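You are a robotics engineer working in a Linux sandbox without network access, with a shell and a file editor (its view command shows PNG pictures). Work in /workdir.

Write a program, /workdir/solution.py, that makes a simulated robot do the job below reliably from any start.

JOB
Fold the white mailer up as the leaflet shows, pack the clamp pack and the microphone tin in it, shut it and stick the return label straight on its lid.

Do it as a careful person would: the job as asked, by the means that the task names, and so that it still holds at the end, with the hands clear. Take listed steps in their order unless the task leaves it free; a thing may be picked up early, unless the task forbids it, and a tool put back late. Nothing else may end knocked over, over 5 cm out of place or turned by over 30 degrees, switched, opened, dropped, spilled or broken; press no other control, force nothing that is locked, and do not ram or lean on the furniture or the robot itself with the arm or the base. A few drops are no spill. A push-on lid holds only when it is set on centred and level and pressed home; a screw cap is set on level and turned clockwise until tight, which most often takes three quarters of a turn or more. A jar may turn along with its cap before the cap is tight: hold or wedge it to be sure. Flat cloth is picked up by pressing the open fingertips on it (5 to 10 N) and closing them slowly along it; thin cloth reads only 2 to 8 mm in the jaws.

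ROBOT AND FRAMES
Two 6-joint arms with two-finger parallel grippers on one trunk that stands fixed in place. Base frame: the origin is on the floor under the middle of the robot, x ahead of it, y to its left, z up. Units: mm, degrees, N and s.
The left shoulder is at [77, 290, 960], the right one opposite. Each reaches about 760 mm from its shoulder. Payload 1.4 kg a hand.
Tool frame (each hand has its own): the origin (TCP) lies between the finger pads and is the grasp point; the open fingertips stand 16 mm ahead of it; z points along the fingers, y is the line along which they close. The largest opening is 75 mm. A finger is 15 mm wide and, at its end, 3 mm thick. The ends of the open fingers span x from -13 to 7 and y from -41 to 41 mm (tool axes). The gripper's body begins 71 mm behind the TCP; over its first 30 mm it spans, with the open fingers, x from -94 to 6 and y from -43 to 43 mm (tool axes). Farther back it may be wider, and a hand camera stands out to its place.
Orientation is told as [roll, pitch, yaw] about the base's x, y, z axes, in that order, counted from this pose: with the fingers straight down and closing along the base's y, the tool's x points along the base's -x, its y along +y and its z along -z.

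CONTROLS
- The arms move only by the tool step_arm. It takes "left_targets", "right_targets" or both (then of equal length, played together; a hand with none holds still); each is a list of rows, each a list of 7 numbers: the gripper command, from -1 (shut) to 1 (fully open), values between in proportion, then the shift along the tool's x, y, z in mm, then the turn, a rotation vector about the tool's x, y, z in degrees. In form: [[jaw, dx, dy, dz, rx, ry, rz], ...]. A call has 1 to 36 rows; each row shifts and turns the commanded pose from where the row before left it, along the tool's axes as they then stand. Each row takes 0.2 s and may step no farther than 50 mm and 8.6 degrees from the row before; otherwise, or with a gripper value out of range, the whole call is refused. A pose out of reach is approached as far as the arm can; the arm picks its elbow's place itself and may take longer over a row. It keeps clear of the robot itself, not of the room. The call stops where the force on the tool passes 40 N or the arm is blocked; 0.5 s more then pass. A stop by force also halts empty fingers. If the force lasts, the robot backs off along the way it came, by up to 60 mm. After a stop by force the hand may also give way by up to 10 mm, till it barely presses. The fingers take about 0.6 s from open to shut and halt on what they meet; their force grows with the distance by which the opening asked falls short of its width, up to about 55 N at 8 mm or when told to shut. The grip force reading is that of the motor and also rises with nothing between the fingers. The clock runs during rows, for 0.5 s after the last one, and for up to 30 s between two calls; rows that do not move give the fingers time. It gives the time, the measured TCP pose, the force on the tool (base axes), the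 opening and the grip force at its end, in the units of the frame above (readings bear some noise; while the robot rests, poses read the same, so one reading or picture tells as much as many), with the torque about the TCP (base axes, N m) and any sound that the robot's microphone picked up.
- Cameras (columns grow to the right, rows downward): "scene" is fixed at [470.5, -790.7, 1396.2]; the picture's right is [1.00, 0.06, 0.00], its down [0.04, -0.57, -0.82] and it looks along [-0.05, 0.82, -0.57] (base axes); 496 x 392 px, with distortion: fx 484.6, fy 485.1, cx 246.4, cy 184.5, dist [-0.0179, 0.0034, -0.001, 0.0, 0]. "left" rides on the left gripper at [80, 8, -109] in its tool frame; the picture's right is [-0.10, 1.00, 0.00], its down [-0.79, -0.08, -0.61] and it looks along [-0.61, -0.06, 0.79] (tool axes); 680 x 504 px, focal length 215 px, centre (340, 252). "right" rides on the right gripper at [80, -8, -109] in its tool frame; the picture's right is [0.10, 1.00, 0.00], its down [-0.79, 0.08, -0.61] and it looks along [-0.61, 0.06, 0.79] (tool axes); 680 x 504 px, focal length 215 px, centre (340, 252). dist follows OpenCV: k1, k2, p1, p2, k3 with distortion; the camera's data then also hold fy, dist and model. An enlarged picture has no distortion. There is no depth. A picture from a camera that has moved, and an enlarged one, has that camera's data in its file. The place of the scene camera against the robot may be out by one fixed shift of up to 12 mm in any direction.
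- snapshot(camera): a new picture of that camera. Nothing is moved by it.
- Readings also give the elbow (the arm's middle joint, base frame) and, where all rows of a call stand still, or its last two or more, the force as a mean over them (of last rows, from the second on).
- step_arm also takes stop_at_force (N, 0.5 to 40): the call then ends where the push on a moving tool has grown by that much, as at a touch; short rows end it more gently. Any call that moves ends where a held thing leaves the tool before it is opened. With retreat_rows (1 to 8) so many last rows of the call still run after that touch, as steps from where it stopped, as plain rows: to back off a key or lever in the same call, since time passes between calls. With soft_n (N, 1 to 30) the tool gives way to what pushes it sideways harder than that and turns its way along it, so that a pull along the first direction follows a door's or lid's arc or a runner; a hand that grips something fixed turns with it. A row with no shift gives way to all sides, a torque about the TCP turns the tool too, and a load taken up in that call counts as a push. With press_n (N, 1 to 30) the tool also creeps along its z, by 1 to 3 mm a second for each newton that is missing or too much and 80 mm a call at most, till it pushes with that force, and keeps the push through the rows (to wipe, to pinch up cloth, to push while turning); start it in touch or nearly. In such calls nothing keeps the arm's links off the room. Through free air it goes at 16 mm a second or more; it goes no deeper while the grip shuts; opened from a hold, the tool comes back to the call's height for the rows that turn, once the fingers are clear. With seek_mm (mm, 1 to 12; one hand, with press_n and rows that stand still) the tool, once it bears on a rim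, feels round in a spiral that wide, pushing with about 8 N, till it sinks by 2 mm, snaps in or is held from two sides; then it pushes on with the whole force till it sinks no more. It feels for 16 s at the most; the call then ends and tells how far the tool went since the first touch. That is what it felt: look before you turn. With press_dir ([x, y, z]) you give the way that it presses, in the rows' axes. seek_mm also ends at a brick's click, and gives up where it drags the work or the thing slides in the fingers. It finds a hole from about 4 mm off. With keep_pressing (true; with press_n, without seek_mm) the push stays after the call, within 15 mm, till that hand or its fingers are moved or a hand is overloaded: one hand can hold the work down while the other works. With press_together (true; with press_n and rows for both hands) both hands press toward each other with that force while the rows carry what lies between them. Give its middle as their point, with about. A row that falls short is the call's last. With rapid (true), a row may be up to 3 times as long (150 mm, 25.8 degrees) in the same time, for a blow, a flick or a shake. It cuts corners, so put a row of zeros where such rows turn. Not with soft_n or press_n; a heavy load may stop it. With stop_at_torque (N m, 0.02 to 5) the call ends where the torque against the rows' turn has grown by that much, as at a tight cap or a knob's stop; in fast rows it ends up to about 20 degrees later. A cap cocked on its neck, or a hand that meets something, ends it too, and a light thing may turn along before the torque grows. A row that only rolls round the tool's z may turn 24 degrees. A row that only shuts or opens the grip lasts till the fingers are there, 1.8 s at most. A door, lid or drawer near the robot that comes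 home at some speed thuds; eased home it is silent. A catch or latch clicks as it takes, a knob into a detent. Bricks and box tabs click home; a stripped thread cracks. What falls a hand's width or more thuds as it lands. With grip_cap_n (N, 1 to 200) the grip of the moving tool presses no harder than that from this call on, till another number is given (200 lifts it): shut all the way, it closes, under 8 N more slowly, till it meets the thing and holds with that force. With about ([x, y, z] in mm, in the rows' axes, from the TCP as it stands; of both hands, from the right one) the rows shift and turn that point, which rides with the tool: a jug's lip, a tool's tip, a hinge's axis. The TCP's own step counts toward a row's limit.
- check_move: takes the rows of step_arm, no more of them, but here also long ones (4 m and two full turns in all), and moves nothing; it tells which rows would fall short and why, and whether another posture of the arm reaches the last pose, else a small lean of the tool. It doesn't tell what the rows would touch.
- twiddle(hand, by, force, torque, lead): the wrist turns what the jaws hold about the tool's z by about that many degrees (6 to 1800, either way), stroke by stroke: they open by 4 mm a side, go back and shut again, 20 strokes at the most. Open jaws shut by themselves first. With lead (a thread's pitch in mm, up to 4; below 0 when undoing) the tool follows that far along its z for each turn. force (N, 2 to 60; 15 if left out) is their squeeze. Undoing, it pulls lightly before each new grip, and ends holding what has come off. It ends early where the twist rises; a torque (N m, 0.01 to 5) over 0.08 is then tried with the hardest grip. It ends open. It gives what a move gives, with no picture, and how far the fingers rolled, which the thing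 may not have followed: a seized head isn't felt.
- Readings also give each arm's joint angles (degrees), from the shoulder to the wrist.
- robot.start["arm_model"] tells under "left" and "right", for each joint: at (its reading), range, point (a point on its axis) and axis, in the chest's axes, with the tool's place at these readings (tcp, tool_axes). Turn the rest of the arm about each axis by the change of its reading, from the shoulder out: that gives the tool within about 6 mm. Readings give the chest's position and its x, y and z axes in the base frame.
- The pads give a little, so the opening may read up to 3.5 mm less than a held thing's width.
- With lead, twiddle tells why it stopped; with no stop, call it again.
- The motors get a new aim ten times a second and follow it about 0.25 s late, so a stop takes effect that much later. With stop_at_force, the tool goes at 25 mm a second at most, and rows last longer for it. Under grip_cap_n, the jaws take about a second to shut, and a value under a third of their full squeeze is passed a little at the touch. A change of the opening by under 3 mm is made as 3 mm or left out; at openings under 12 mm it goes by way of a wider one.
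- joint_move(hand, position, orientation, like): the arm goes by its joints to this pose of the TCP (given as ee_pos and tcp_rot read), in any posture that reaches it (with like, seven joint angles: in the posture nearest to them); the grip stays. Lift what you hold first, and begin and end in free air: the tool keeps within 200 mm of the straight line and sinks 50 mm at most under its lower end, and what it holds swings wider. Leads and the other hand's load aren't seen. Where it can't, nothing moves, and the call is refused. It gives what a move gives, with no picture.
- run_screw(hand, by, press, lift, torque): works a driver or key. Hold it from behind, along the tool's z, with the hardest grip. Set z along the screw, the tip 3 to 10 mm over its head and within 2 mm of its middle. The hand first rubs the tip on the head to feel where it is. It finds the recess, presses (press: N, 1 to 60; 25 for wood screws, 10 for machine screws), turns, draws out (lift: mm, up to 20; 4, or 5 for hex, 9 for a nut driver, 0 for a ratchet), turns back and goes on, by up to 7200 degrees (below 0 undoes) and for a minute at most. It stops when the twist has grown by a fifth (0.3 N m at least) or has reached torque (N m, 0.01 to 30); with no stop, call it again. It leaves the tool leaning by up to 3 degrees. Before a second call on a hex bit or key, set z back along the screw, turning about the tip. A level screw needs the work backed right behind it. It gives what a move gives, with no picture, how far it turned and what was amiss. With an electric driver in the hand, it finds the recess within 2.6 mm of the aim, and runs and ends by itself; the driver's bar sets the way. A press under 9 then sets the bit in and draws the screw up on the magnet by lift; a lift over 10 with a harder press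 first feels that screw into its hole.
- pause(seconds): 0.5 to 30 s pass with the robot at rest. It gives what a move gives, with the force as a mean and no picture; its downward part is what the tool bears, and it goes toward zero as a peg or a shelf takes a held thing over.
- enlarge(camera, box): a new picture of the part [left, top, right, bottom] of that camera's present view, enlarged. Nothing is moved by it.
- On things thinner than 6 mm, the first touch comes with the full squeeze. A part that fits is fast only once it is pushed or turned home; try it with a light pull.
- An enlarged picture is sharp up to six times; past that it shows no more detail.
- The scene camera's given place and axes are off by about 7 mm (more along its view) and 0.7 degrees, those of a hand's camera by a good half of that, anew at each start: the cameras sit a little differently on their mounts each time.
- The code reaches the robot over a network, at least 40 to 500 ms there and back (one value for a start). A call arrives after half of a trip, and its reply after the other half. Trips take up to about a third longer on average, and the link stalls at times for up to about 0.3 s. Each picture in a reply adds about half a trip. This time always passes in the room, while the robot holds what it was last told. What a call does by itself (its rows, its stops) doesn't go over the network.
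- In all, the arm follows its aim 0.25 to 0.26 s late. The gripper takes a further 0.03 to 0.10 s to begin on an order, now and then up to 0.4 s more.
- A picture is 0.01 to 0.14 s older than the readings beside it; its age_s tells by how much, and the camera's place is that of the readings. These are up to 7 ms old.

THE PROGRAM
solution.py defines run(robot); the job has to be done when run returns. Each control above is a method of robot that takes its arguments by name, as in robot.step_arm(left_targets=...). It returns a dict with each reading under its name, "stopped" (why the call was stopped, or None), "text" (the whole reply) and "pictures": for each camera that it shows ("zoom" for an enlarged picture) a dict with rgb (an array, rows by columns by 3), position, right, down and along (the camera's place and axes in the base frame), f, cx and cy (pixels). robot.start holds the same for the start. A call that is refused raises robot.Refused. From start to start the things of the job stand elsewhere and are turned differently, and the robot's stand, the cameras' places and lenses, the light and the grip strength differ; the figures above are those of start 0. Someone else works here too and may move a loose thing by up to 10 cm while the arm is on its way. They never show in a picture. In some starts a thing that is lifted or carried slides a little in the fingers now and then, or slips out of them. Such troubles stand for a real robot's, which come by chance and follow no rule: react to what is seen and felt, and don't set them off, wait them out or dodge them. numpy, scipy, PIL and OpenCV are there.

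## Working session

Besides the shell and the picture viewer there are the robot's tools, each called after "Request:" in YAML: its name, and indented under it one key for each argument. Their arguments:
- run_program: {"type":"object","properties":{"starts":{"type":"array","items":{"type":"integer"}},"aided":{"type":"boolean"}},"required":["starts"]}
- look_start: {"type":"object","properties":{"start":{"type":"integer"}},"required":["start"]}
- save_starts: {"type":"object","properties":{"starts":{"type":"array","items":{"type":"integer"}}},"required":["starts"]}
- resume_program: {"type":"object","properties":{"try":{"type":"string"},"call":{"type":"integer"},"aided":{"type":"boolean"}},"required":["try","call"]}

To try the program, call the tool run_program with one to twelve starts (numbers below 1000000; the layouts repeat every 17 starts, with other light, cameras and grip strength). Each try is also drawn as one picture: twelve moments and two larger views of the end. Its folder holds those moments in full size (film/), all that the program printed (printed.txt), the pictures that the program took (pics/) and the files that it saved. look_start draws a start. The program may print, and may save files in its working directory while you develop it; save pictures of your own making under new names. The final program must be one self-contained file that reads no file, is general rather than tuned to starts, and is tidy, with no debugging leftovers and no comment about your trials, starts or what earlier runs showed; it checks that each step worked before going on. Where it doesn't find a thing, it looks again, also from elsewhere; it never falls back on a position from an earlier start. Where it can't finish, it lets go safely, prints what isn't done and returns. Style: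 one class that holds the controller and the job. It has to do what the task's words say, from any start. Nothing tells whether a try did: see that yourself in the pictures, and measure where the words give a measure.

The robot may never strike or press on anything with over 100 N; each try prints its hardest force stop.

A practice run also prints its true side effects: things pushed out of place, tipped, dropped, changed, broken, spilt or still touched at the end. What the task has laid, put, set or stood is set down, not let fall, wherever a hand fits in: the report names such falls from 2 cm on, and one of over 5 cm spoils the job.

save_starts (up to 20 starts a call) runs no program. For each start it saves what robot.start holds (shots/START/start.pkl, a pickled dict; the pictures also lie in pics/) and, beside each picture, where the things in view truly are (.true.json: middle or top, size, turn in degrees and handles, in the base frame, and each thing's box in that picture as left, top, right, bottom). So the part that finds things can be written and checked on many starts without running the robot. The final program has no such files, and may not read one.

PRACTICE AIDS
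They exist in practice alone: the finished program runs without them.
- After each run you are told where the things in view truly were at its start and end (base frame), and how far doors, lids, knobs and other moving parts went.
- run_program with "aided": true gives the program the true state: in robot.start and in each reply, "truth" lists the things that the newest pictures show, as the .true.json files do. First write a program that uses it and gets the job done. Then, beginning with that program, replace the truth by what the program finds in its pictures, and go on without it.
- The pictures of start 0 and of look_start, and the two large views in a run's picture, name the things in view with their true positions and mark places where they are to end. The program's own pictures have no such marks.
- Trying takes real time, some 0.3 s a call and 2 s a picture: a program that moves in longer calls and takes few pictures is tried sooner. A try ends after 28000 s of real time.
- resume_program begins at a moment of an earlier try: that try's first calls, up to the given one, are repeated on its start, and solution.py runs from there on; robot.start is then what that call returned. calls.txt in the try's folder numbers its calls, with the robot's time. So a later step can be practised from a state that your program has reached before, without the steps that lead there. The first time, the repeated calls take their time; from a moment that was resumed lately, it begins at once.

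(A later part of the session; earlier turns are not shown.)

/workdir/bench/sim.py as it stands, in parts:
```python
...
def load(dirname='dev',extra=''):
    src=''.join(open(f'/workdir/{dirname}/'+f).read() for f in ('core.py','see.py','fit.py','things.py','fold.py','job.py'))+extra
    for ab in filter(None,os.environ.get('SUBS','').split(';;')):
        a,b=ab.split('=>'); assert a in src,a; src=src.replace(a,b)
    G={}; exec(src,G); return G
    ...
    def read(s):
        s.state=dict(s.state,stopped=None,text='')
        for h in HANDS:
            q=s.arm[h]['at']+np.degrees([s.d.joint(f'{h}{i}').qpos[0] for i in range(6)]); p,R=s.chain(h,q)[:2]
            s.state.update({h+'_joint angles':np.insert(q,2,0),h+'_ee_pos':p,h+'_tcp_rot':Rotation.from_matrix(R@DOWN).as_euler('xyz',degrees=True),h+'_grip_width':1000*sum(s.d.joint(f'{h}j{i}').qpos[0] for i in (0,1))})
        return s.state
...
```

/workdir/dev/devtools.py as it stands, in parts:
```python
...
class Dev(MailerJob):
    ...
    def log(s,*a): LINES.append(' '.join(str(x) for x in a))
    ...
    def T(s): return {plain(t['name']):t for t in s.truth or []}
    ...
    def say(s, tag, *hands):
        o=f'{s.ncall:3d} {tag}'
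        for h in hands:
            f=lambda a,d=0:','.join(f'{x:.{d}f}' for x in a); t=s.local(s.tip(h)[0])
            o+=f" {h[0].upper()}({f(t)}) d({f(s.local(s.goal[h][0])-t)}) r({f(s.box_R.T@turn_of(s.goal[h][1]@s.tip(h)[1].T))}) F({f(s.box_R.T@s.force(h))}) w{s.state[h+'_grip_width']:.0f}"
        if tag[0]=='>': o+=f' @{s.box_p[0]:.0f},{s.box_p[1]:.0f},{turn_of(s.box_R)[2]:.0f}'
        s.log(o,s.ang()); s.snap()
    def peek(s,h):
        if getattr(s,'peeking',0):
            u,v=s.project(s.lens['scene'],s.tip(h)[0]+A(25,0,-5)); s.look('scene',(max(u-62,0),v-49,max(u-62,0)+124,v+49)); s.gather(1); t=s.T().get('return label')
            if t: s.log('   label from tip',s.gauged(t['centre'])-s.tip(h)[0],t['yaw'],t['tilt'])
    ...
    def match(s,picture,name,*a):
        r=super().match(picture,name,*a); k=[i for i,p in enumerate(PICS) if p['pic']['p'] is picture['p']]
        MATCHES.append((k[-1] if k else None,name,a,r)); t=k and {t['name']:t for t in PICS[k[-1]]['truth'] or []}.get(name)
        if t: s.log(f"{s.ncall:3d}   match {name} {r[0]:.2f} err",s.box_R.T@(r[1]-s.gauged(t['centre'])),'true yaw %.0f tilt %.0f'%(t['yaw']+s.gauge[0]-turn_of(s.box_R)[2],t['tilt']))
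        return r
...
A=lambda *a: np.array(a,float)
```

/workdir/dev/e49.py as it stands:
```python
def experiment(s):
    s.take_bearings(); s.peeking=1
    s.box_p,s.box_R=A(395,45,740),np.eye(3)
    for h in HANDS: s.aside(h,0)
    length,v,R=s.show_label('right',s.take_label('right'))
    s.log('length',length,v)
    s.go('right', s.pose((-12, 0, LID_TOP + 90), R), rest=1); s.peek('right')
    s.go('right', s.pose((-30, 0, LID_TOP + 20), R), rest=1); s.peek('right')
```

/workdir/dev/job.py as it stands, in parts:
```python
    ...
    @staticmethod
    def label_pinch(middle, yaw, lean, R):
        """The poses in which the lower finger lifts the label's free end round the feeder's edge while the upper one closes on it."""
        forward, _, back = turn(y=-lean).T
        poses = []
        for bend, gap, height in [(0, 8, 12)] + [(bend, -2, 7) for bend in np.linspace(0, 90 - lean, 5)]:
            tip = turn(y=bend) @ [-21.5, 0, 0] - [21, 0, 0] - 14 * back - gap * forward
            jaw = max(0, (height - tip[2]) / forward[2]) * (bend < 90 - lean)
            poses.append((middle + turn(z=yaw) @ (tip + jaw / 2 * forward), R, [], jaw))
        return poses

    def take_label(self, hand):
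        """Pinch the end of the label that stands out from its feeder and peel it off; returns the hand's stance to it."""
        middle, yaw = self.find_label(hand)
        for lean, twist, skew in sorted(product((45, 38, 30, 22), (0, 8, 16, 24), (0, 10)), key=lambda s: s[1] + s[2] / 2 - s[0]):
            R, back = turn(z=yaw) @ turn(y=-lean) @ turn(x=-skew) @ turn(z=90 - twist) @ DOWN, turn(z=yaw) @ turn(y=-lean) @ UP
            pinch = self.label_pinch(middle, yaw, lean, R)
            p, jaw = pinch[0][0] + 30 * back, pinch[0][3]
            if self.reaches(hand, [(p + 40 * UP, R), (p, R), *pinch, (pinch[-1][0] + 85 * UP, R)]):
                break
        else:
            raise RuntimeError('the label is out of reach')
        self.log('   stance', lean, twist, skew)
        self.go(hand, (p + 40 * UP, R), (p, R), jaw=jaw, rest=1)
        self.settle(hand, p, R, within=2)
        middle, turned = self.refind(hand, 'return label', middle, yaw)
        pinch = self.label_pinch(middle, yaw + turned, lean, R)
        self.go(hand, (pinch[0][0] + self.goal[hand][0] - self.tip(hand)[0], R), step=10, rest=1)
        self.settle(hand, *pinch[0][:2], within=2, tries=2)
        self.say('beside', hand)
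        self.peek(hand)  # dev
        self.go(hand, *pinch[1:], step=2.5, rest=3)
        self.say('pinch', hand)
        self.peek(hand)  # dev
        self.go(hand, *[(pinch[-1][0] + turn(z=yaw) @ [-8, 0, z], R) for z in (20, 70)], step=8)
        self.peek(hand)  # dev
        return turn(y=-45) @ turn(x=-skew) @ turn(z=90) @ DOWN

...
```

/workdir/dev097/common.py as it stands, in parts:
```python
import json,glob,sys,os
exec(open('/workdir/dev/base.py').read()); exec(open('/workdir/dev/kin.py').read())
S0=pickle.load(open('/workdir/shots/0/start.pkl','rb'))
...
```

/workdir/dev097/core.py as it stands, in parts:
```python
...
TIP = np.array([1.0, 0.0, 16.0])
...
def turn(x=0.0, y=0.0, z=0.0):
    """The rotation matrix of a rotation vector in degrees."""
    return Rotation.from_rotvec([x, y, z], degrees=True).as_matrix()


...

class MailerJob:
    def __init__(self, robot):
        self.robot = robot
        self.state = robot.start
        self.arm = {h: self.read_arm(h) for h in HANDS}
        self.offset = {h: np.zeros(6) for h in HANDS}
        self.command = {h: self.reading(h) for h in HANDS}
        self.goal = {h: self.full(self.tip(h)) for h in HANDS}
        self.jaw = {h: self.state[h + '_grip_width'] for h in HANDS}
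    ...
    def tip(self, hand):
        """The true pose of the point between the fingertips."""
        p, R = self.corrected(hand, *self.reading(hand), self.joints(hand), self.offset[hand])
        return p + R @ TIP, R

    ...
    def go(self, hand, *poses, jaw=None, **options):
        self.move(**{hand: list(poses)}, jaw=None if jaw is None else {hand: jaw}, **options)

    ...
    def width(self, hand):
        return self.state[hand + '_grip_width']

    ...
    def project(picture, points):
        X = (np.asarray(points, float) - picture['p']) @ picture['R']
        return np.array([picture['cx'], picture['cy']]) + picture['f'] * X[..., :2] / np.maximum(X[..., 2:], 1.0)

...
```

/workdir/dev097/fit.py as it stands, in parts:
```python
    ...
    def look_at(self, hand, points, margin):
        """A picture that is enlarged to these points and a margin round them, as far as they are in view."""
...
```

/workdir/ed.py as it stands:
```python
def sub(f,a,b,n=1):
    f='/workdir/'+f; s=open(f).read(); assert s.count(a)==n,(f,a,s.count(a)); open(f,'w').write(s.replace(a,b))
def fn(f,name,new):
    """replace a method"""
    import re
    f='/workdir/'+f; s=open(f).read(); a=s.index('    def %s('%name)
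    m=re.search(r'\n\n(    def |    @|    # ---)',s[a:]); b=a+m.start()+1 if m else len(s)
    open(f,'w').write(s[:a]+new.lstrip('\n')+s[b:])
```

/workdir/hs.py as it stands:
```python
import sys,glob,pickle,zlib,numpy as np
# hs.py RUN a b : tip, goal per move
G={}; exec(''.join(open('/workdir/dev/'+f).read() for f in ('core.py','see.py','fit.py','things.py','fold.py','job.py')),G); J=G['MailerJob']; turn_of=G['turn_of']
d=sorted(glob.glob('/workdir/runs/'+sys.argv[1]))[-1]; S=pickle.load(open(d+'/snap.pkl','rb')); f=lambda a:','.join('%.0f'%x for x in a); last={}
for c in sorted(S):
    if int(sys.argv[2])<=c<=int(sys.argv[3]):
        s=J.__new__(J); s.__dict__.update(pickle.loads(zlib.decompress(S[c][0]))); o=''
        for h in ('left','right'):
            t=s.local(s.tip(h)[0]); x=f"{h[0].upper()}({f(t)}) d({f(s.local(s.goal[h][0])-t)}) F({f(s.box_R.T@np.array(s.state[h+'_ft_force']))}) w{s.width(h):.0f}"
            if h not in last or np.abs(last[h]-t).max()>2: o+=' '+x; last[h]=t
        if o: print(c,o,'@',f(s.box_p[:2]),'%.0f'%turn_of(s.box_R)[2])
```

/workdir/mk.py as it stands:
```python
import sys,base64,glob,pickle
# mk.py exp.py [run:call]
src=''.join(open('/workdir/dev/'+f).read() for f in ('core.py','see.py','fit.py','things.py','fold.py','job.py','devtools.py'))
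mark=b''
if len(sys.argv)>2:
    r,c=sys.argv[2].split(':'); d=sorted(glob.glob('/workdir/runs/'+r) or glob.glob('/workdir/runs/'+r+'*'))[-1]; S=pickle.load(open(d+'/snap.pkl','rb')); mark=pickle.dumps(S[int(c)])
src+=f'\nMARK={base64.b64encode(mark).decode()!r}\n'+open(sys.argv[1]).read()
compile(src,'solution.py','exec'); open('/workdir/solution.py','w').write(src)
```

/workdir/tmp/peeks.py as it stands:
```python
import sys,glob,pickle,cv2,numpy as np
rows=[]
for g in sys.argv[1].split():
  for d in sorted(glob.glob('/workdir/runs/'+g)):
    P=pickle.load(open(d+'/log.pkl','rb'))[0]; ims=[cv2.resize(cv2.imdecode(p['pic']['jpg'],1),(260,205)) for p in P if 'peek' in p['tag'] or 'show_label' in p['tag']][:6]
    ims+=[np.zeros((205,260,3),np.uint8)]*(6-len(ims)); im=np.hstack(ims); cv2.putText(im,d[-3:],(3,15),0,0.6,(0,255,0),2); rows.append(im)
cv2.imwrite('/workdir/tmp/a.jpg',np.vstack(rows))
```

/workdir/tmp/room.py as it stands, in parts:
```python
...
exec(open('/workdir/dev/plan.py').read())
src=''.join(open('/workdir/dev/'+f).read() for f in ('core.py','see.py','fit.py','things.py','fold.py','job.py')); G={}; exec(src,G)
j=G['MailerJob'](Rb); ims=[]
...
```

View /workdir/tmp/a.jpg

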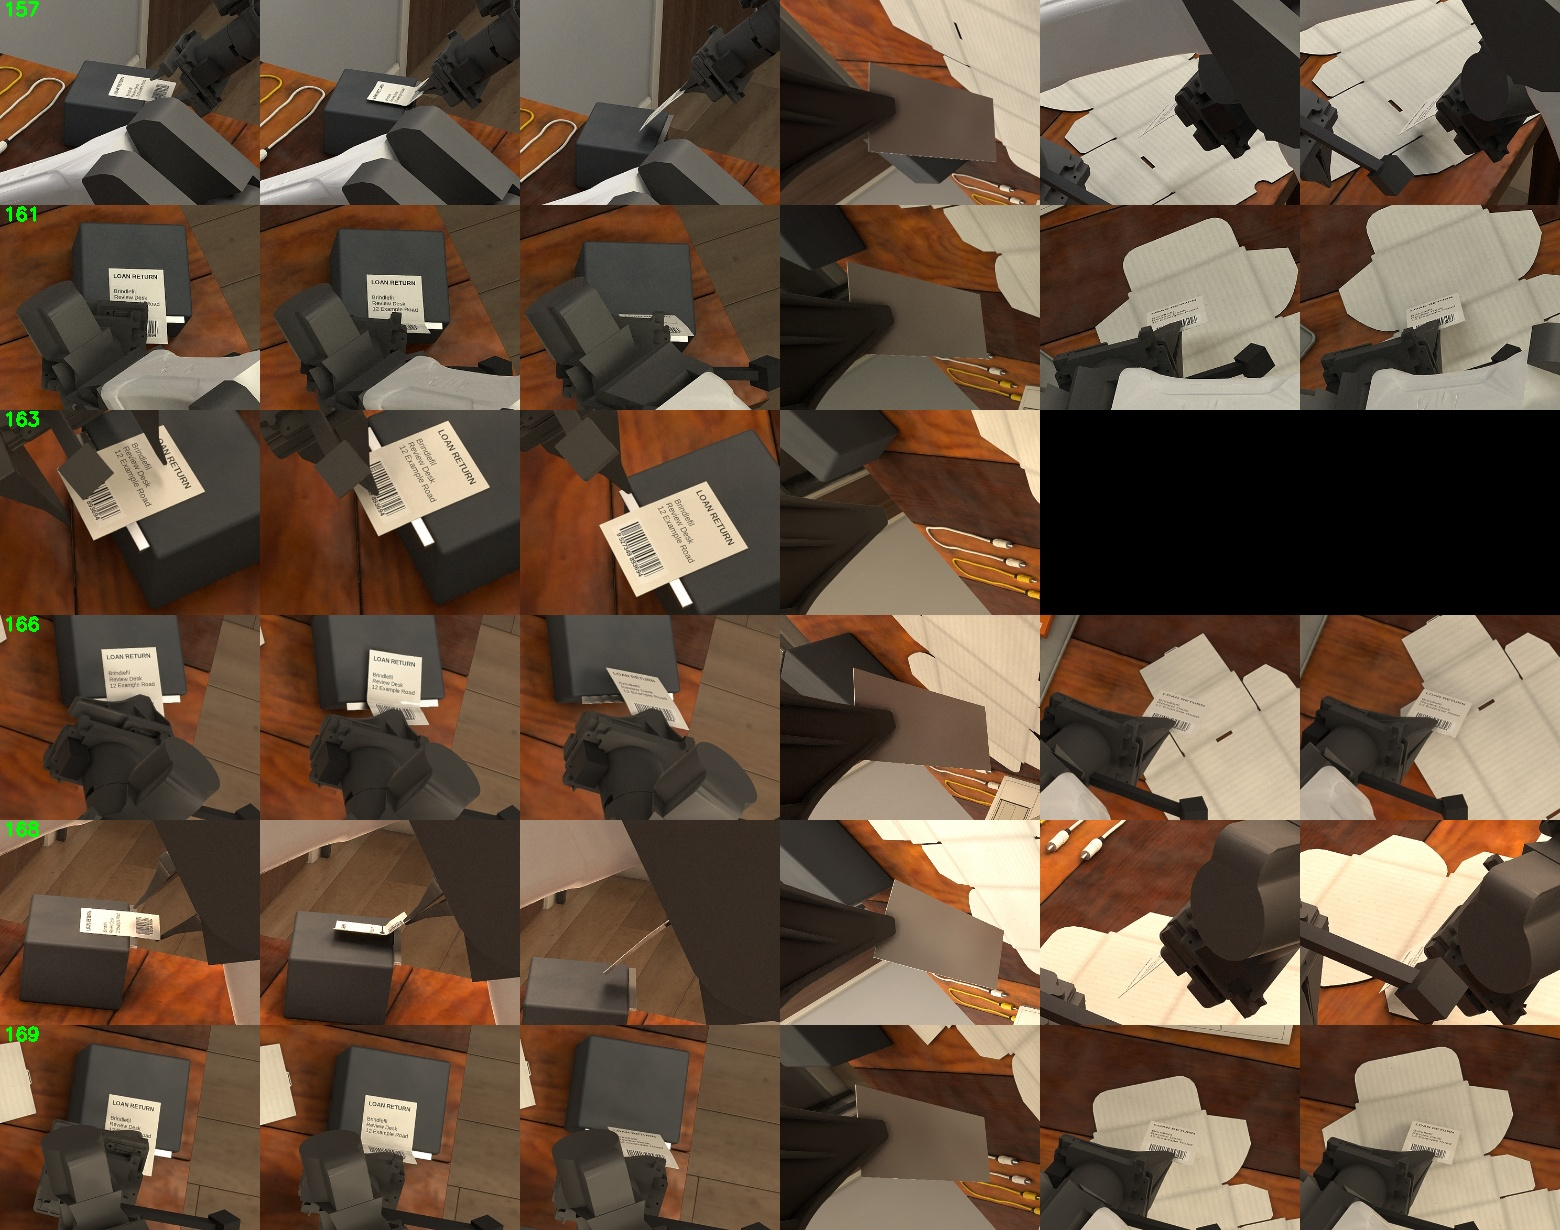

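```bash
cd /workdir && cat > tmp/ov.py <<'E'
import sys,glob,pickle,cv2,numpy as np,zlib
G={}; exec(''.join(open('/workdir/dev/'+f).read() for f in ('core.py','see.py','fit.py','things.py','fold.py','job.py')),G); J=G['MailerJob']; turn=G['turn']; TIP=G['TIP']
ims=[]
for g in sys.argv[1].split():
  for d in sorted(glob.glob('/workdir/runs/'+g)):
    P,white,S,M=pickle.load(open(d+'/log.pkl','rb'))
    for k,name,a,r in M:
        p=P[k]
        if 'refind' in p['tag'] and name=='return label':
            im=cv2.imdecode(p['pic']['jpg'],1); pic=p['pic']; tp,R=p['tips']['right']; w=p['jaw']['right']
            for g_ in (1,-1):
                X=np.array([tp+R@(np.array([x,g_*w/2,z])-TIP) for x,z in ((7,-20),(7,16),(-4,16),(-39,-20))]); cv2.polylines(im,[np.int32(J.project(pic,X)*16)],False,(0,255,0),1,16,4)
            X=np.c_[G['THINGS'][name][0],np.zeros(4)]@turn(z=r[2]).T+r[1]; cv2.polylines(im,[np.int32(J.project(pic,X)*16)],True,(0,0,255),1,16,4)
            t={t['name']:t for t in p['truth']}[name]; ga=p['gauge']; c=turn(z=ga[0])@np.array(t['centre'],float)+ga[1]
            X=np.c_[G['THINGS'][name][0],np.zeros(4)]@turn(z=t['yaw']+90+ga[0]).T+c; cv2.polylines(im,[np.int32(J.project(pic,X)*16)],True,(255,128,0),1,16,4)
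            cv2.putText(im,d[-3:]+' g%.1f'%ga[0],(3,15),0,0.6,(0,255,0),2); ims.append(cv2.resize(im,(612,454)))
ims+=[ims[0]*0]*(-len(ims)%3)
cv2.imwrite('/workdir/tmp/a.jpg',np.vstack([np.hstack(ims[k:k+3]) for k in range(0,len(ims),3)]))
E
python3 tmp/ov.py '098_*'; grep -h "calibrated\|gauge" runs/098_start1{63,69,68,61}/lines.txt runs/097_start163/lines.txt | cut -c1-200
```

```text
calibrated on 16 views to [1.6 1.7 1.8 2.1] [ 0.6 -0.9  0.5  0.2  0.3 -0.4  5.5 -2.4 -5.3 -0.1  0.   0.2 -1.8 -0.2  0.6  2.2 -1.3  5.3  0.7  4.3  5.7  0.  -0.1  0.3]
gauge -0.4 [-0.3 -0.7]
calibrated on 16 views to [1.6 1.6 1.8 1.9] [-1.8 -0.1  0.5  4.4 -1.   2.5  3.5 -0.7  0.3  0.  -0.1 -0.3 -0.5 -0.3  0.9  1.8 -3.   0.   3.2  4.7  1.1 -0.  -0.2 -0.2]
gauge 1.4 [-10.5   3.9]
calibrated on 16 views to [1.3 1.5 1.7 1.8] [ 0.  -0.3 -0.2  0.4  0.8  0.2 -1.8 -2.   0.8  0.3 -0.1  0.  -0.1 -0.4 -0.4  0.5 -0.1 -0.1 -2.1  0.5 -0.5  0.4  0.4 -0. ]
gauge 0.4 [4.3 0.2]
calibrated on 16 views to [1.5 1.5 1.7 1.8] [ 0.3  0.2 -0.2  4.1  1.2 -1.  -0.5 -0.1  2.4 -0.2 -0.1  0.2  0.8 -0.  -0.2  3.2  1.3  0.6 -5.7  2.6  5.9 -0.1 -0.4  0. ]
gauge 0.4 [-11.1   1.2]
calibrated on 16 views to [1.6 1.7 1.8 2.1] [ 0.5 -1.   0.6  0.2  0.3 -0.4  5.4 -2.4 -5.4 -0.1  0.1  0.2 -1.8 -0.1  0.6  2.2 -1.3  5.3  0.8  4.3  5.5  0.  -0.1  0.3]
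gauge -0.4 [-0.4 -0.4]
calibrated on 16 views to [1.8 1.9 1.9 2.1] [ 0.8 -0.8  0.5  0.2  0.5 -0.3  5.5 -2.4 -5.2 -0.1  0.   0.2 -1.8 -0.4  0.8  2.1 -1.3  5.4  0.3  4.2  5.7 -0.  -0.1  0.3]
gauge -0.5 [-1.6 -2.2]
```

View /workdir/tmp/a.jpg

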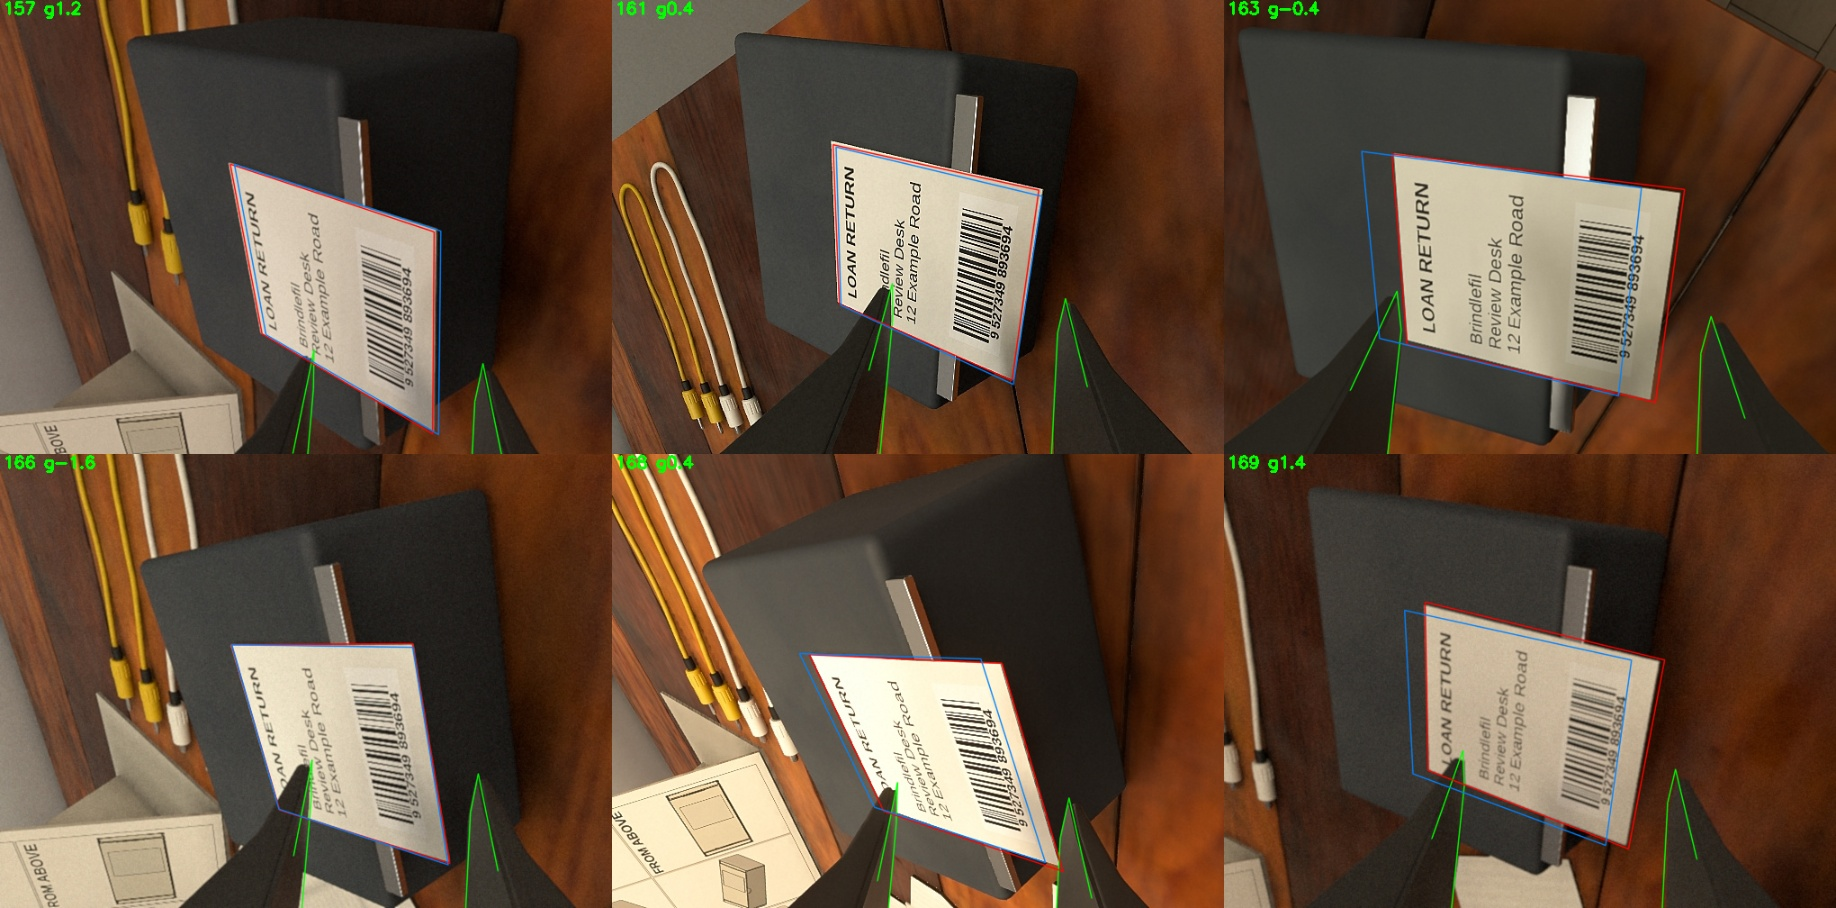

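```bash
cd /workdir && python3 hs.py 098_start163 69 78; cat > dev/e50.py <<'E'
def experiment(s):
    h='right'; s.peeking=1
    R=s.goal[h][1]; yaw=22; lean=22
    score,middle,yaw=s.match(s.look_at(h,A(320,-322,815.5),75),'return label',A(320,-322,815.5),20,1,range(12,33))
    pinch=s.label_pinch(middle,yaw,lean,R); M=turn(z=yaw)
    for q in pinch[1:]:
        s.go(h,q,step=2.5,rest=1); s.log(M.T@(q[0]-middle),q[3],'got',M.T@(s.tip(h)[0]-middle),s.width(h)); s.peek(h); s.look_at(h,s.tip(h)[0],45)
E
python3 mk.py dev/e50.py 098_start163:73
```

```text
70  L(-11,211,134) d(1,-1,1) F(-3,0,-0) w0 R(-97,-375,101) d(-0,-0,-2) F(-0,1,2) w74 @ 395,45 0
73  R(-87,-372,73) d(-1,0,-2) F(-0,-1,2) w74 @ 395,45 0
76  R(-105,-379,80) d(6,2,3) F(-2,0,-1) w0 @ 395,45 0
```

Request:
resume_program:
  try: "098_start163"
  call: 73
  aided: true

```text
start 163: the program ran to its end; ended at 97 s after 21 calls; force stops 0; side effects: ml label is still touched; picture: runs/099_start163/film.png
truly, at the start (base frame, mm): white mailer middle [249.0, 96.0, 741.0], turned -105.0 degrees; clamp pack middle [449.0, 230.0, 752.0], turned -3.0 degrees; white mailer inside top [253.0, 95.0, 743.0], turned -105.0 degrees; microphone tin middle [461.0, 325.0, 752.0], turned -7.0 degrees; return label middle [330.0, -317.0, 815.0], turned -68.0 degrees; white mailer right back ear middle [299.0, -23.0, 741.0], turned to 0.0 degrees (shut 90.0, open 0.0); white mailer right lid wing middle [379.0, -34.0, 741.0], turned to 0.0 degrees (shut 90.0, open 0.0); white mailer left back ear middle [351.0, 175.0, 741.0], turned to 0.0 degrees (shut 90.0, open 0.0); loan tray middle [455.0, 277.0, 744.0], turned -7.0 degrees; white mailer left inner wall middle [293.0, 265.0,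 741.0], turned to -0.0 degrees (shut 90.0, open 0.0); white mailer left wall top middle [285.0, 235.0, 741.0], turned to -0.0 degrees (shut 90.0, open 0.0); white mailer left outer wall middle [277.0, 204.0, 741.0], turned to -0.0 degrees (shut 90.0, open 0.0); white mailer left lid wing middle [426.0, 145.0, 741.0], turned to 0.0 degrees (shut 90.0, open 0.0); white mailer right wall top middle [213.0, -43.0, 741.0], turned to -0.0 degrees (shut 90.0, open 0.0); white mailer right inner wall middle [205.0, -73.0, 741.0], turned to -0.0 degrees (shut 90.0, open 0.0); white mailer right outer wall middle [221.0, -13.0, 741.0], turned to -0.0 degrees (shut 90.0, open 0.0)
truly, at the end (base frame, mm): white mailer middle [249.0, 96.0, 741.0], turned -105.0 degrees; clamp pack middle [449.0, 230.0, 752.0], turned -3.0 degrees; white mailer inside top [253.0, 95.0, 743.0], turned -105.0 degrees; microphone tin middle [461.0, 325.0, 752.0], turned -7.0 degrees; return label middle [341.0, -315.0, 829.0], turned -68.0 degrees; label feeder middle [367.0, -302.0, 777.0], turned -68.0 degrees; loan tray middle [455.0, 277.0, 744.0], turned -7.0 degrees; white mailer left inner wall middle [293.0, 265.0, 741.0], turned to -0.0 degrees (shut 90.0, open 0.0); white mailer left back ear middle [351.0, 175.0, 741.0], turned to 0.0 degrees (shut 90.0, open 0.0); white mailer left wall top middle [285.0, 235.0, 741.0], turned to -0.0 degrees (shut 90.0, open 0.0); white mailer left outer wall middle [277.0, 204.0, 741.0], turned to -0.0 degrees (shut 90.0, open 0.0); white mailer left lid wing middle [426.0, 145.0, 741.0], turned to 0.0 degrees (shut 90.0, open 0.0); white mailer left front ear middle [199.0, 215.0, 741.0], turned to -0.0 degrees (shut 90.0, open 0.0); white mailer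 back wall middle [326.0, 76.0, 741.0], turned to -0.0 degrees (shut 90.0, open 0.0); white mailer lid middle [402.0, 56.0, 741.0], turned to -0.0 degrees (shut 90.0, open 0.0); white mailer tuck flap middle [474.0, 37.0, 741.0], turned to -0.0 degrees (shut 90.0, open 0.0)
truly, parts that move: white mailer right back ear turns from 90 (shut) to 0 (open) degrees: 0 at the start, 0 to 0 on the way, 0 at the end; white mailer right lid wing turns from 90 (shut) to 0 (open) degrees: 0 at the start, 0 to 0 on the way, 0 at the end; white mailer left back ear turns from 90 (shut) to 0 (open) degrees: 0 at the start, 0 to 0 on the way, 0 at the end; white mailer left inner wall turns from 90 (shut) to 0 (open) degrees: -0 at the start, -0 to -0 on the way, -0 at the end; white mailer left wall top turns from 90 (shut) to 0 (open) degrees: -0 at the start, -0 to -0 on the way, -0 at the end; white mailer left outer wall turns from 90 (shut) to 0 (open) degrees: -0 at the start, -0 to -0 on the way, -0 at the end; white mailer left lid wing turns from 90 (shut) to 0 (open) degrees: 0 at the start, 0 to 0 on the way, 0 at the end; white mailer right wall top turns from 90 (shut) to 0 (open) degrees: -0 at the start, -0 to -0 on the way, -0 at the end
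```

```bash
cd /workdir && cut -c1-150 runs/099_start163/lines.txt; python3 - <<'E'
import pickle,cv2,numpy as np
P=pickle.load(open('/workdir/runs/099_start163/log.pkl','rb'))[0]
f=lambda cam:np.hstack([cv2.resize(cv2.imdecode(p['pic']['jpg'],1),(340,260)) for p in P[1:] if p['cam']==cam])
cv2.imwrite('/workdir/tmp/a.jpg',np.vstack([f('scene'),f('right')]))
E
```

```text
 74   match return label 0.71 err [-10.1  -2.8   0.5] true yaw -68 tilt 0
[-11.6  -0.   -2.6] 51.33748608570624 got [-14.6  -0.4  -4.6] 51.4
   label from tip [23.5  8.6  4.1] -68.0 0
[-18.4  -0.    0.5] 34.55723778783463 got [-21.8   0.6  -1.7] 35.1
   label from tip [30.5 10.5  2.2] -68.0 0
[-22.8  -0.    3.4] 19.24342357871574 got [-29.8   0.9   0.3] 19.2
   label from tip [38.1 13.1  2.2] -68.0 0
[-24.3  -0.    5.7] 6.734325156357936 got [-25.7  -1.8   7.2] 6.3
   label from tip [39.3 14.1  3.3] -65.0 0
[-22.   -0.    7.7] 0 got [-16.5  -1.6  13. ] 0.4
   label from tip [35.7 12.4  0.5] -68.0 2
```

View /workdir/tmp/a.jpg

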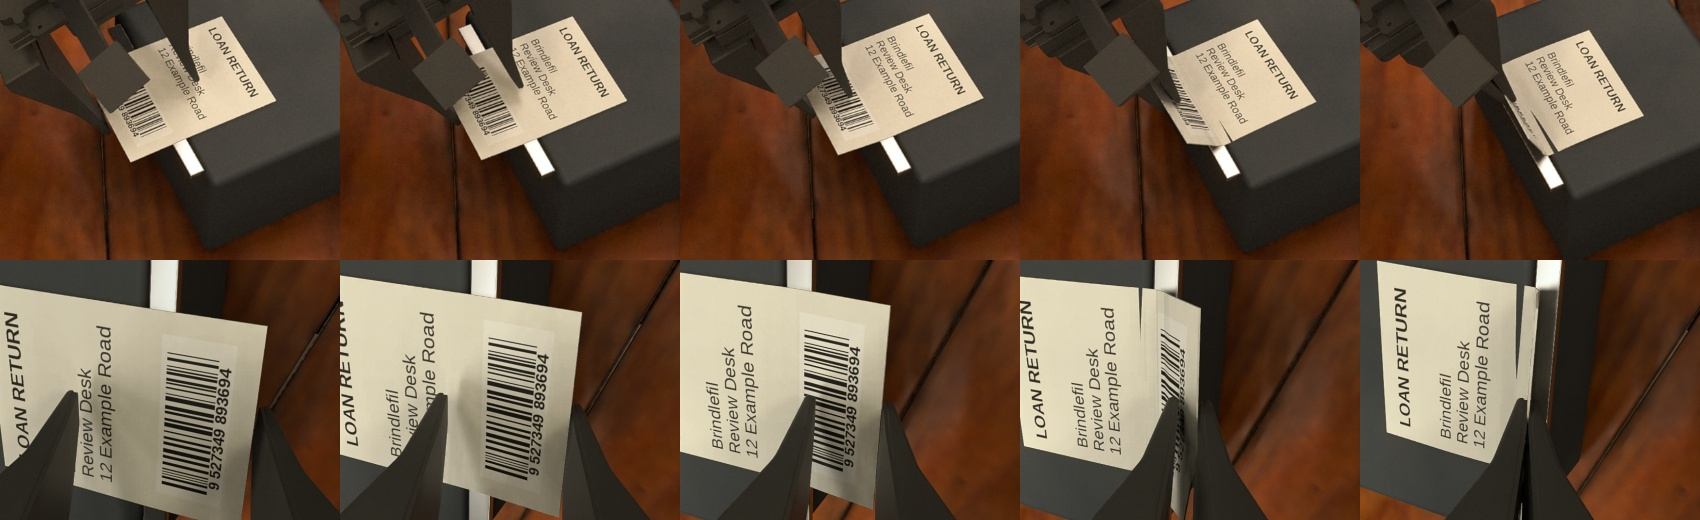

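```bash
cd /workdir && python3 - <<'E'
from ed import *
fn('dev/job.py','label_pinch','''    def label_pinch(middle, yaw, lean, R):
        """The poses in which the lower finger lifts the label's free end round the feeder's edge and the upper one closes on it."""
        forward, _, back = turn(y=-lean).T
        wide, poses = np.interp(lean, [22, 45], [72, 42]), []
        for bend, gap, jaw in [(0, 7, wide), *[(bend, -6, wide) for bend in np.linspace(0, 90 - lean, 4)], (90 - lean, -2, 0)]:
            tip = turn(y=bend) @ [-24, 0, 0] - [18.5, 0, 0] - 16 * back - gap * forward
            poses.append((middle + turn(z=yaw) @ (tip + jaw / 2 * forward), R, [], jaw))
        return poses
''')
sub('dev/job.py',"key=lambda s: s[1] + s[2] / 2 - s[0]","key=lambda s: 3 * s[1] + s[2] - 2 * s[0]")
sub('dev/job.py',"""        self.go(hand, *pinch[1:], step=2.5, rest=3)
""","""        self.go(hand, *pinch[1:-1], step=3, rest=1)
        self.say('bent', hand)
        self.peek(hand)  # dev
        self.go(hand, pinch[-1], step=2.5, rest=2)
""")
E
python3 mk.py dev/e49.py; sed -i "s/\[:6\]/[:5]/; s/(6-len(ims))/(5-len(ims))/" tmp/peeks.py
```

```text
(no output)
```

Request:
run_program:
  starts: [163,168,169,166]
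  aided: true

```text
start 163: the program ran to its end; ended at 110 s after 90 calls; force stops 0; side effects: ml label is still touched; picture: runs/100_start163/film.png
truly, at the start (base frame, mm): white mailer middle [249.0, 96.0, 741.0], turned -105.0 degrees; clamp pack middle [449.0, 230.0, 752.0], turned -3.0 degrees; white mailer inside top [253.0, 95.0, 743.0], turned -105.0 degrees; microphone tin middle [461.0, 325.0, 752.0], turned -7.0 degrees; return label middle [330.0, -317.0, 815.0], turned -68.0 degrees; white mailer right back ear middle [299.0, -23.0, 741.0], turned to 0.0 degrees (shut 90.0, open 0.0); white mailer right lid wing middle [379.0, -34.0, 741.0], turned to 0.0 degrees (shut 90.0, open 0.0); white mailer left back ear middle [351.0, 175.0, 741.0], turned to 0.0 degrees (shut 90.0, open 0.0); loan tray middle [455.0, 277.0, 744.0], turned -7.0 degrees; white mailer left inner wall middle [293.0, 265.0, 741.0], turned to -0.0 degrees (shut 90.0, open 0.0); white mailer left wall top middle [285.0, 235.0, 741.0], turned to -0.0 degrees (shut 90.0, open 0.0); white mailer left outer wall middle [277.0, 204.0, 741.0], turned to -0.0 degrees (shut 90.0, open 0.0); white mailer left lid wing middle [426.0, 145.0, 741.0], turned to 0.0 degrees (shut 90.0, open 0.0); white mailer right wall top middle [213.0, -43.0, 741.0], turned to -0.0 degrees (shut 90.0, open 0.0); white mailer right inner wall middle [205.0, -73.0, 741.0], turned to -0.0 degrees (shut 90.0, open 0.0); white mailer right outer wall middle [221.0, -13.0, 741.0], turned to -0.0 degrees (shut 90.0, open 0.0)
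truly, at the end (base frame, mm): white mailer middle [249.0, 96.0, 741.0], turned -105.0 degrees; clamp pack middle [449.0, 230.0, 752.0], turned -3.0 degrees; white mailer inside top [253.0, 95.0, 743.0], turned -105.0 degrees; microphone tin middle [461.0, 325.0, 752.0], turned -7.0 degrees; return label middle [385.0, 50.0, 798.0], turned -89.0 degrees; white mailer back wall middle [326.0, 76.0, 741.0], turned to -0.0 degrees (shut 90.0, open 0.0); white mailer lid middle [402.0, 56.0, 741.0], turned to -0.0 degrees (shut 90.0, open 0.0); white mailer right lid wing middle [379.0, -34.0, 741.0], turned to 0.0 degrees (shut 90.0, open 0.0); white mailer right back ear middle [299.0, -23.0, 741.0], turned to 0.0 degrees (shut 90.0, open 0.0); white mailer left lid wing middle [426.0, 145.0, 741.0], turned to 0.0 degrees (shut 90.0, open 0.0); white mailer tuck flap middle [474.0, 37.0, 741.0], turned to -0.0 degrees (shut 90.0, open 0.0); white mailer left back ear middle [351.0, 175.0, 741.0], turned to 0.0 degrees (shut 90.0, open 0.0); loan tray middle [455.0, 277.0, 744.0], turned -7.0 degrees; white mailer right outer wall middle [221.0, -13.0, 741.0], turned to -0.0 degrees (shut 90.0, open 0.0); white mailer left inner wall middle [293.0, 265.0, 741.0], turned to -0.0 degrees (shut 90.0, open 0.0); white mailer left wall top middle [285.0, 235.0, 741.0], turned to -0.0 degrees (shut 90.0, open 0.0)
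truly, parts that move: white mailer right back ear turns from 90 (shut) to 0 (open) degrees: 0 at the start, 0 to 0 on the way, 0 at the end; white mailer right lid wing turns from 90 (shut) to 0 (open) degrees: 0 at the start, 0 to 0 on the way, 0 at the end; white mailer left back ear turns from 90 (shut) to 0 (open) degrees: 0 at the start, 0 to 0 on the way, 0 at the end; white mailer left inner wall turns from 90 (shut) to 0 (open) degrees: -0 at the start, -0 to -0 on the way, -0 at the end; white mailer left wall top turns from 90 (shut) to 0 (open) degrees: -0 at the start, -0 to -0 on the way, -0 at the end; white mailer left outer wall turns from 90 (shut) to 0 (open) degrees: -0 at the start, -0 to -0 on the way, -0 at the end; white mailer left lid wing turns from 90 (shut) to 0 (open) degrees: 0 at the start, 0 to 0 on the way, 0 at the end; white mailer right wall top turns from 90 (shut) to 0 (open) degrees: -0 at the start, -0 to -0 on the way, -0 at the end

start 168: the program ran to its end; ended at 94 s after 81 calls; force stops 0; side effects: ml label is still touched; picture: runs/100_start168/film.png
truly, at the start (base frame, mm): white mailer middle [321.0, -58.0, 741.0], turned -88.0 degrees; clamp pack middle [425.0, 285.0, 752.0], turned -141.0 degrees; white mailer inside top [325.0, -58.0, 743.0], turned -88.0 degrees; microphone tin middle [480.0, 207.0, 752.0], turned -145.0 degrees; return label middle [360.0, -398.0, 815.0], turned -75.0 degrees; white mailer right inner wall middle [328.0, -233.0, 741.0], turned to -0.0 degrees (shut 90.0, open 0.0); white mailer right wall top middle [327.0, -202.0, 741.0], turned to -0.0 degrees (shut 90.0, open 0.0); white mailer right back ear middle [404.0, -157.0, 741.0], turned to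 0.0 degrees (shut 90.0, open 0.0); white mailer right outer wall middle [325.0, -170.0, 741.0], turned to -0.0 degrees (shut 90.0, open 0.0); label feeder middle [399.0, -388.0, 777.0], turned -75.0 degrees; white mailer left inner wall middle [313.0, 116.0, 741.0], turned to -0.0 degrees (shut 90.0, open 0.0); white mailer left wall top middle [315.0, 85.0, 741.0], turned to -0.0 degrees (shut 90.0, open 0.0); white mailer right lid wing middle [483.0, -144.0, 741.0], turned to 0.0 degrees (shut 90.0, open 0.0); white mailer left outer wall middle [316.0, 53.0, 741.0], turned to -0.0 degrees (shut 90.0, open 0.0); white mailer right front ear middle [247.0, -164.0, 741.0], turned to -0.0 degrees (shut 90.0, open 0.0); white mailer left front ear middle [238.0, 41.0, 741.0], turned to -0.0 degrees (shut 90.0, open 0.0)
truly, at the end (base frame, mm): white mailer middle [321.0, -58.0, 741.0], turned -88.0 degrees; clamp pack middle [425.0, 285.0, 752.0], turned -141.0 degrees; white mailer inside top [325.0, -58.0, 743.0], turned -88.0 degrees; microphone tin middle [480.0, 207.0, 752.0], turned -145.0 degrees; return label middle [374.0, 47.0, 804.0], turned -89.0 degrees; white mailer left outer wall middle [316.0, 53.0, 741.0], turned to -0.0 degrees (shut 90.0, open 0.0); white mailer left back ear middle [395.0, 47.0, 741.0], turned to 0.0 degrees (shut 90.0, open 0.0); white mailer left wall top middle [315.0, 85.0, 741.0], turned to -0.0 degrees (shut 90.0, open 0.0); white mailer left inner wall middle [313.0, 116.0, 741.0], turned to -0.0 degrees (shut 90.0, open 0.0); white mailer left front ear middle [238.0, 41.0, 741.0], turned to -0.0 degrees (shut 90.0, open 0.0); white mailer back wall middle [401.0, -55.0, 741.0], turned to -0.0 degrees (shut 90.0,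 open 0.0); white mailer left lid wing middle [476.0, 41.0, 741.0], turned to 0.0 degrees (shut 90.0, open 0.0); loan tray middle [453.0, 246.0, 744.0], turned -145.0 degrees; white mailer front wall middle [241.0, -62.0, 741.0], turned to 0.0 degrees (shut 90.0, open 0.0); white mailer lid middle [479.0, -52.0, 741.0], turned to -0.0 degrees (shut 90.0, open 0.0); white mailer right back ear middle [404.0, -157.0, 741.0], turned to 0.0 degrees (shut 90.0, open 0.0)
truly, parts that move: white mailer right inner wall turns from 90 (shut) to 0 (open) degrees: -0 at the start, -0 to -0 on the way, -0 at the end; white mailer right wall top turns from 90 (shut) to 0 (open) degrees: -0 at the start, -0 to -0 on the way, -0 at the end; white mailer right back ear turns from 90 (shut) to 0 (open) degrees: 0 at the start, 0 to 0 on the way, 0 at the end; white mailer right outer wall turns from 90 (shut) to 0 (open) degrees: -0 at the start, -0 to -0 on the way, -0 at the end; white mailer left inner wall turns from 90 (shut) to 0 (open) degrees: -0 at the start, -0 to -0 on the way, -0 at the end; white mailer left wall top turns from 90 (shut) to 0 (open) degrees: -0 at the start, -0 to -0 on the way, -0 at the end; white mailer right lid wing turns from 90 (shut) to 0 (open) degrees: 0 at the start, 0 to 0 on the way, 0 at the end; white mailer left outer wall turns from 90 (shut) to 0 (open) degrees: -0 at the start, -0 to -0 on the way, -0 at the end

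start 169: the program ran to its end; ended at 114 s after 95 calls; force stops 0; side effects: ml label is still touched; picture: runs/100_start169/film.png
truly, at the start (base frame, mm): white mailer middle [272.0, 2.0, 741.0], turned -67.0 degrees; clamp pack middle [346.0, 419.0, 752.0], turned 162.0 degrees; white mailer inside top [276.0, 4.0, 743.0], turned -67.0 degrees; microphone tin middle [310.0, 330.0, 752.0], turned 158.0 degrees; return label middle [298.0, -301.0, 815.0], turned -88.0 degrees; white mailer right outer wall middle [317.0, -101.0, 741.0], turned to -0.0 degrees (shut 90.0, open 0.0); white mailer right front ear middle [241.0, -123.0, 741.0], turned to -0.0 degrees (shut 90.0, open 0.0); white mailer front wall middle [199.0, -29.0, 741.0], turned to 0.0 degrees (shut 90.0, open 0.0); white mailer right wall top middle [329.0, -130.0, 741.0], turned to -0.0 degrees (shut 90.0, open 0.0); white mailer right back ear middle [385.0, -60.0, 741.0], turned to 0.0 degrees (shut 90.0, open 0.0); white mailer back wall middle [346.0, 34.0, 741.0], turned to -0.0 degrees (shut 90.0, open 0.0); white mailer right inner wall middle [342.0, -158.0, 741.0], turned to -0.0 degrees (shut 90.0, open 0.0); white mailer left front ear middle [159.0, 65.0, 741.0], turned to -0.0 degrees (shut 90.0, open 0.0); white mailer left outer wall middle [228.0, 105.0, 741.0], turned to -0.0 degrees (shut 90.0, open 0.0); white mailer left back ear middle [304.0, 127.0, 741.0], turned to 0.0 degrees (shut 90.0, open 0.0); white mailer right lid wing middle [455.0, -20.0, 741.0], turned to 0.0 degrees (shut 90.0, open 0.0)
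truly, at the end (base frame, mm): white mailer middle [272.0, 2.0, 741.0], turned -67.0 degrees; clamp pack middle [346.0, 419.0, 752.0], turned 162.0 degrees; white mailer inside top [276.0, 4.0, 743.0], turned -67.0 degrees; microphone tin middle [310.0, 330.0, 752.0], turned 158.0 degrees; return label middle [393.0, 44.0, 797.0], turned -91.0 degrees; white mailer back wall middle [346.0, 34.0, 741.0], turned to -0.0 degrees (shut 90.0, open 0.0); white mailer lid middle [418.0, 65.0, 741.0], turned to -0.0 degrees (shut 90.0, open 0.0); white mailer left back ear middle [304.0, 127.0, 741.0], turned to 0.0 degrees (shut 90.0, open 0.0); white mailer right back ear middle [385.0, -60.0, 741.0], turned to 0.0 degrees (shut 90.0, open 0.0); white mailer left lid wing middle [381.0, 150.0, 741.0], turned to 0.0 degrees (shut 90.0, open 0.0); white mailer right lid wing middle [455.0, -20.0, 741.0], turned to 0.0 degrees (shut 90.0, open 0.0); white mailer tuck flap middle [486.0, 95.0, 741.0], turned to -0.0 degrees (shut 90.0, open 0.0); white mailer left outer wall middle [228.0, 105.0, 741.0], turned to -0.0 degrees (shut 90.0, open 0.0); white mailer right outer wall middle [317.0, -101.0, 741.0], turned to -0.0 degrees (shut 90.0, open 0.0); white mailer left wall top middle [215.0, 134.0, 741.0], turned to -0.0 degrees (shut 90.0, open 0.0); white mailer right wall top middle [329.0, -130.0, 741.0], turned to -0.0 degrees (shut 90.0, open 0.0)
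truly, parts that move: white mailer right outer wall turns from 90 (shut) to 0 (open) degrees: -0 at the start, -0 to -0 on the way, -0 at the end; white mailer right front ear turns from 90 (shut) to 0 (open) degrees: -0 at the start, -0 to -0 on the way, -0 at the end; white mailer front wall turns from 90 (shut) to 0 (open) degrees: 0 at the start, 0 to 0 on the way, 0 at the end; white mailer right wall top turns from 90 (shut) to 0 (open) degrees: -0 at the start, -0 to -0 on the way, -0 at the end; white mailer right back ear turns from 90 (shut) to 0 (open) degrees: 0 at the start, 0 to 0 on the way, 0 at the end; white mailer back wall turns from 90 (shut) to 0 (open) degrees: -0 at the start, -0 to -0 on the way, -0 at the end; white mailer right inner wall turns from 90 (shut) to 0 (open) degrees: -0 at the start, -0 to -0 on the way, -0 at the end; white mailer left front ear turns from 90 (shut) to 0 (open) degrees: -0 at the start, -0 to -0 on the way, -0 at the end

start 166: the program ran to its end; ended at 91 s after 83 calls; force stops 0; side effects: ml label is still touched; picture: runs/100_start166/film.png
truly, at the start (base frame, mm): white mailer middle [373.0, -50.0, 741.0], turned -129.0 degrees; clamp pack middle [486.0, 287.0, 752.0], turned 93.0 degrees; white mailer inside top [377.0, -53.0, 743.0], turned -129.0 degrees; microphone tin middle [390.0, 289.0, 752.0], turned 89.0 degrees; return label middle [417.0, -395.0, 815.0], turned -69.0 degrees; white mailer right outer wall middle [303.0, -137.0, 741.0], turned to -0.0 degrees (shut 90.0, open 0.0); white mailer right wall top middle [282.0, -162.0, 741.0], turned to -0.0 degrees (shut 90.0, open 0.0); white mailer left front ear middle [377.0, 79.0, 741.0], turned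 to -0.0 degrees (shut 90.0, open 0.0); white mailer right inner wall middle [263.0, -186.0, 741.0], turned to -0.0 degrees (shut 90.0, open 0.0); white mailer right back ear middle [370.0, -179.0, 741.0], turned to 0.0 degrees (shut 90.0, open 0.0); loan tray middle [438.0, 288.0, 744.0], turned 89.0 degrees; white mailer right front ear middle [248.0, -80.0, 741.0], turned to -0.0 degrees (shut 90.0, open 0.0); white mailer left inner wall middle [484.0, 85.0, 741.0], turned to -0.0 degrees (shut 90.0, open 0.0); white mailer left wall top middle [464.0, 61.0, 741.0], turned to -0.0 degrees (shut 90.0, open 0.0); white mailer back wall middle [436.0, -101.0, 741.0], turned to -0.0 degrees (shut 90.0, open 0.0); white mailer left outer wall middle [444.0, 36.0, 741.0], turned to -0.0 degrees (shut 90.0, open 0.0)
truly, at the end (base frame, mm): white mailer middle [373.0, -50.0, 741.0], turned -129.0 degrees; clamp pack middle [486.0, 287.0, 752.0], turned 93.0 degrees; white mailer inside top [377.0, -53.0, 743.0], turned -129.0 degrees; microphone tin middle [390.0, 289.0, 752.0], turned 89.0 degrees; return label middle [387.0, 48.0, 797.0], turned -88.0 degrees; white mailer left front ear middle [377.0, 79.0, 741.0], turned to -0.0 degrees (shut 90.0, open 0.0); white mailer front wall middle [312.0, 0.0, 741.0], turned to 0.0 degrees (shut 90.0, open 0.0); white mailer left outer wall middle [444.0, 36.0, 741.0], turned to -0.0 degrees (shut 90.0, open 0.0); white mailer left wall top middle [464.0, 61.0, 741.0], turned to -0.0 degrees (shut 90.0, open 0.0); white mailer left inner wall middle [484.0, 85.0, 741.0], turned to -0.0 degrees (shut 90.0, open 0.0); loan tray middle [438.0, 288.0, 744.0], turned 89.0 degrees; white mailer left back ear middle [499.0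, -21.0, 741.0], turned to 0.0 degrees (shut 90.0, open 0.0); white mailer back wall middle [436.0, -101.0, 741.0], turned to -0.0 degrees (shut 90.0, open 0.0); white mailer right front ear middle [248.0, -80.0, 741.0], turned to -0.0 degrees (shut 90.0, open 0.0); white mailer right outer wall middle [303.0, -137.0, 741.0], turned to -0.0 degrees (shut 90.0, open 0.0); white mailer right wall top middle [282.0, -162.0, 741.0], turned to -0.0 degrees (shut 90.0, open 0.0)
truly, parts that move: white mailer right outer wall turns from 90 (shut) to 0 (open) degrees: -0 at the start, -0 to -0 on the way, -0 at the end; white mailer right wall top turns from 90 (shut) to 0 (open) degrees: -0 at the start, -0 to -0 on the way, -0 at the end; white mailer left front ear turns from 90 (shut) to 0 (open) degrees: -0 at the start, -0 to -0 on the way, -0 at the end; white mailer right inner wall turns from 90 (shut) to 0 (open) degrees: -0 at the start, -0 to -0 on the way, -0 at the end; white mailer right back ear turns from 90 (shut) to 0 (open) degrees: 0 at the start, 0 to 0 on the way, 0 at the end; white mailer right front ear turns from 90 (shut) to 0 (open) degrees: -0 at the start, -0 to -0 on the way, -0 at the end; white mailer left inner wall turns from 90 (shut) to 0 (open) degrees: -0 at the start, -0 to -0 on the way, -0 at the end; white mailer left wall top turns from 90 (shut) to 0 (open) degrees: -0 at the start, -0 to -0 on the way, -0 at the end
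```

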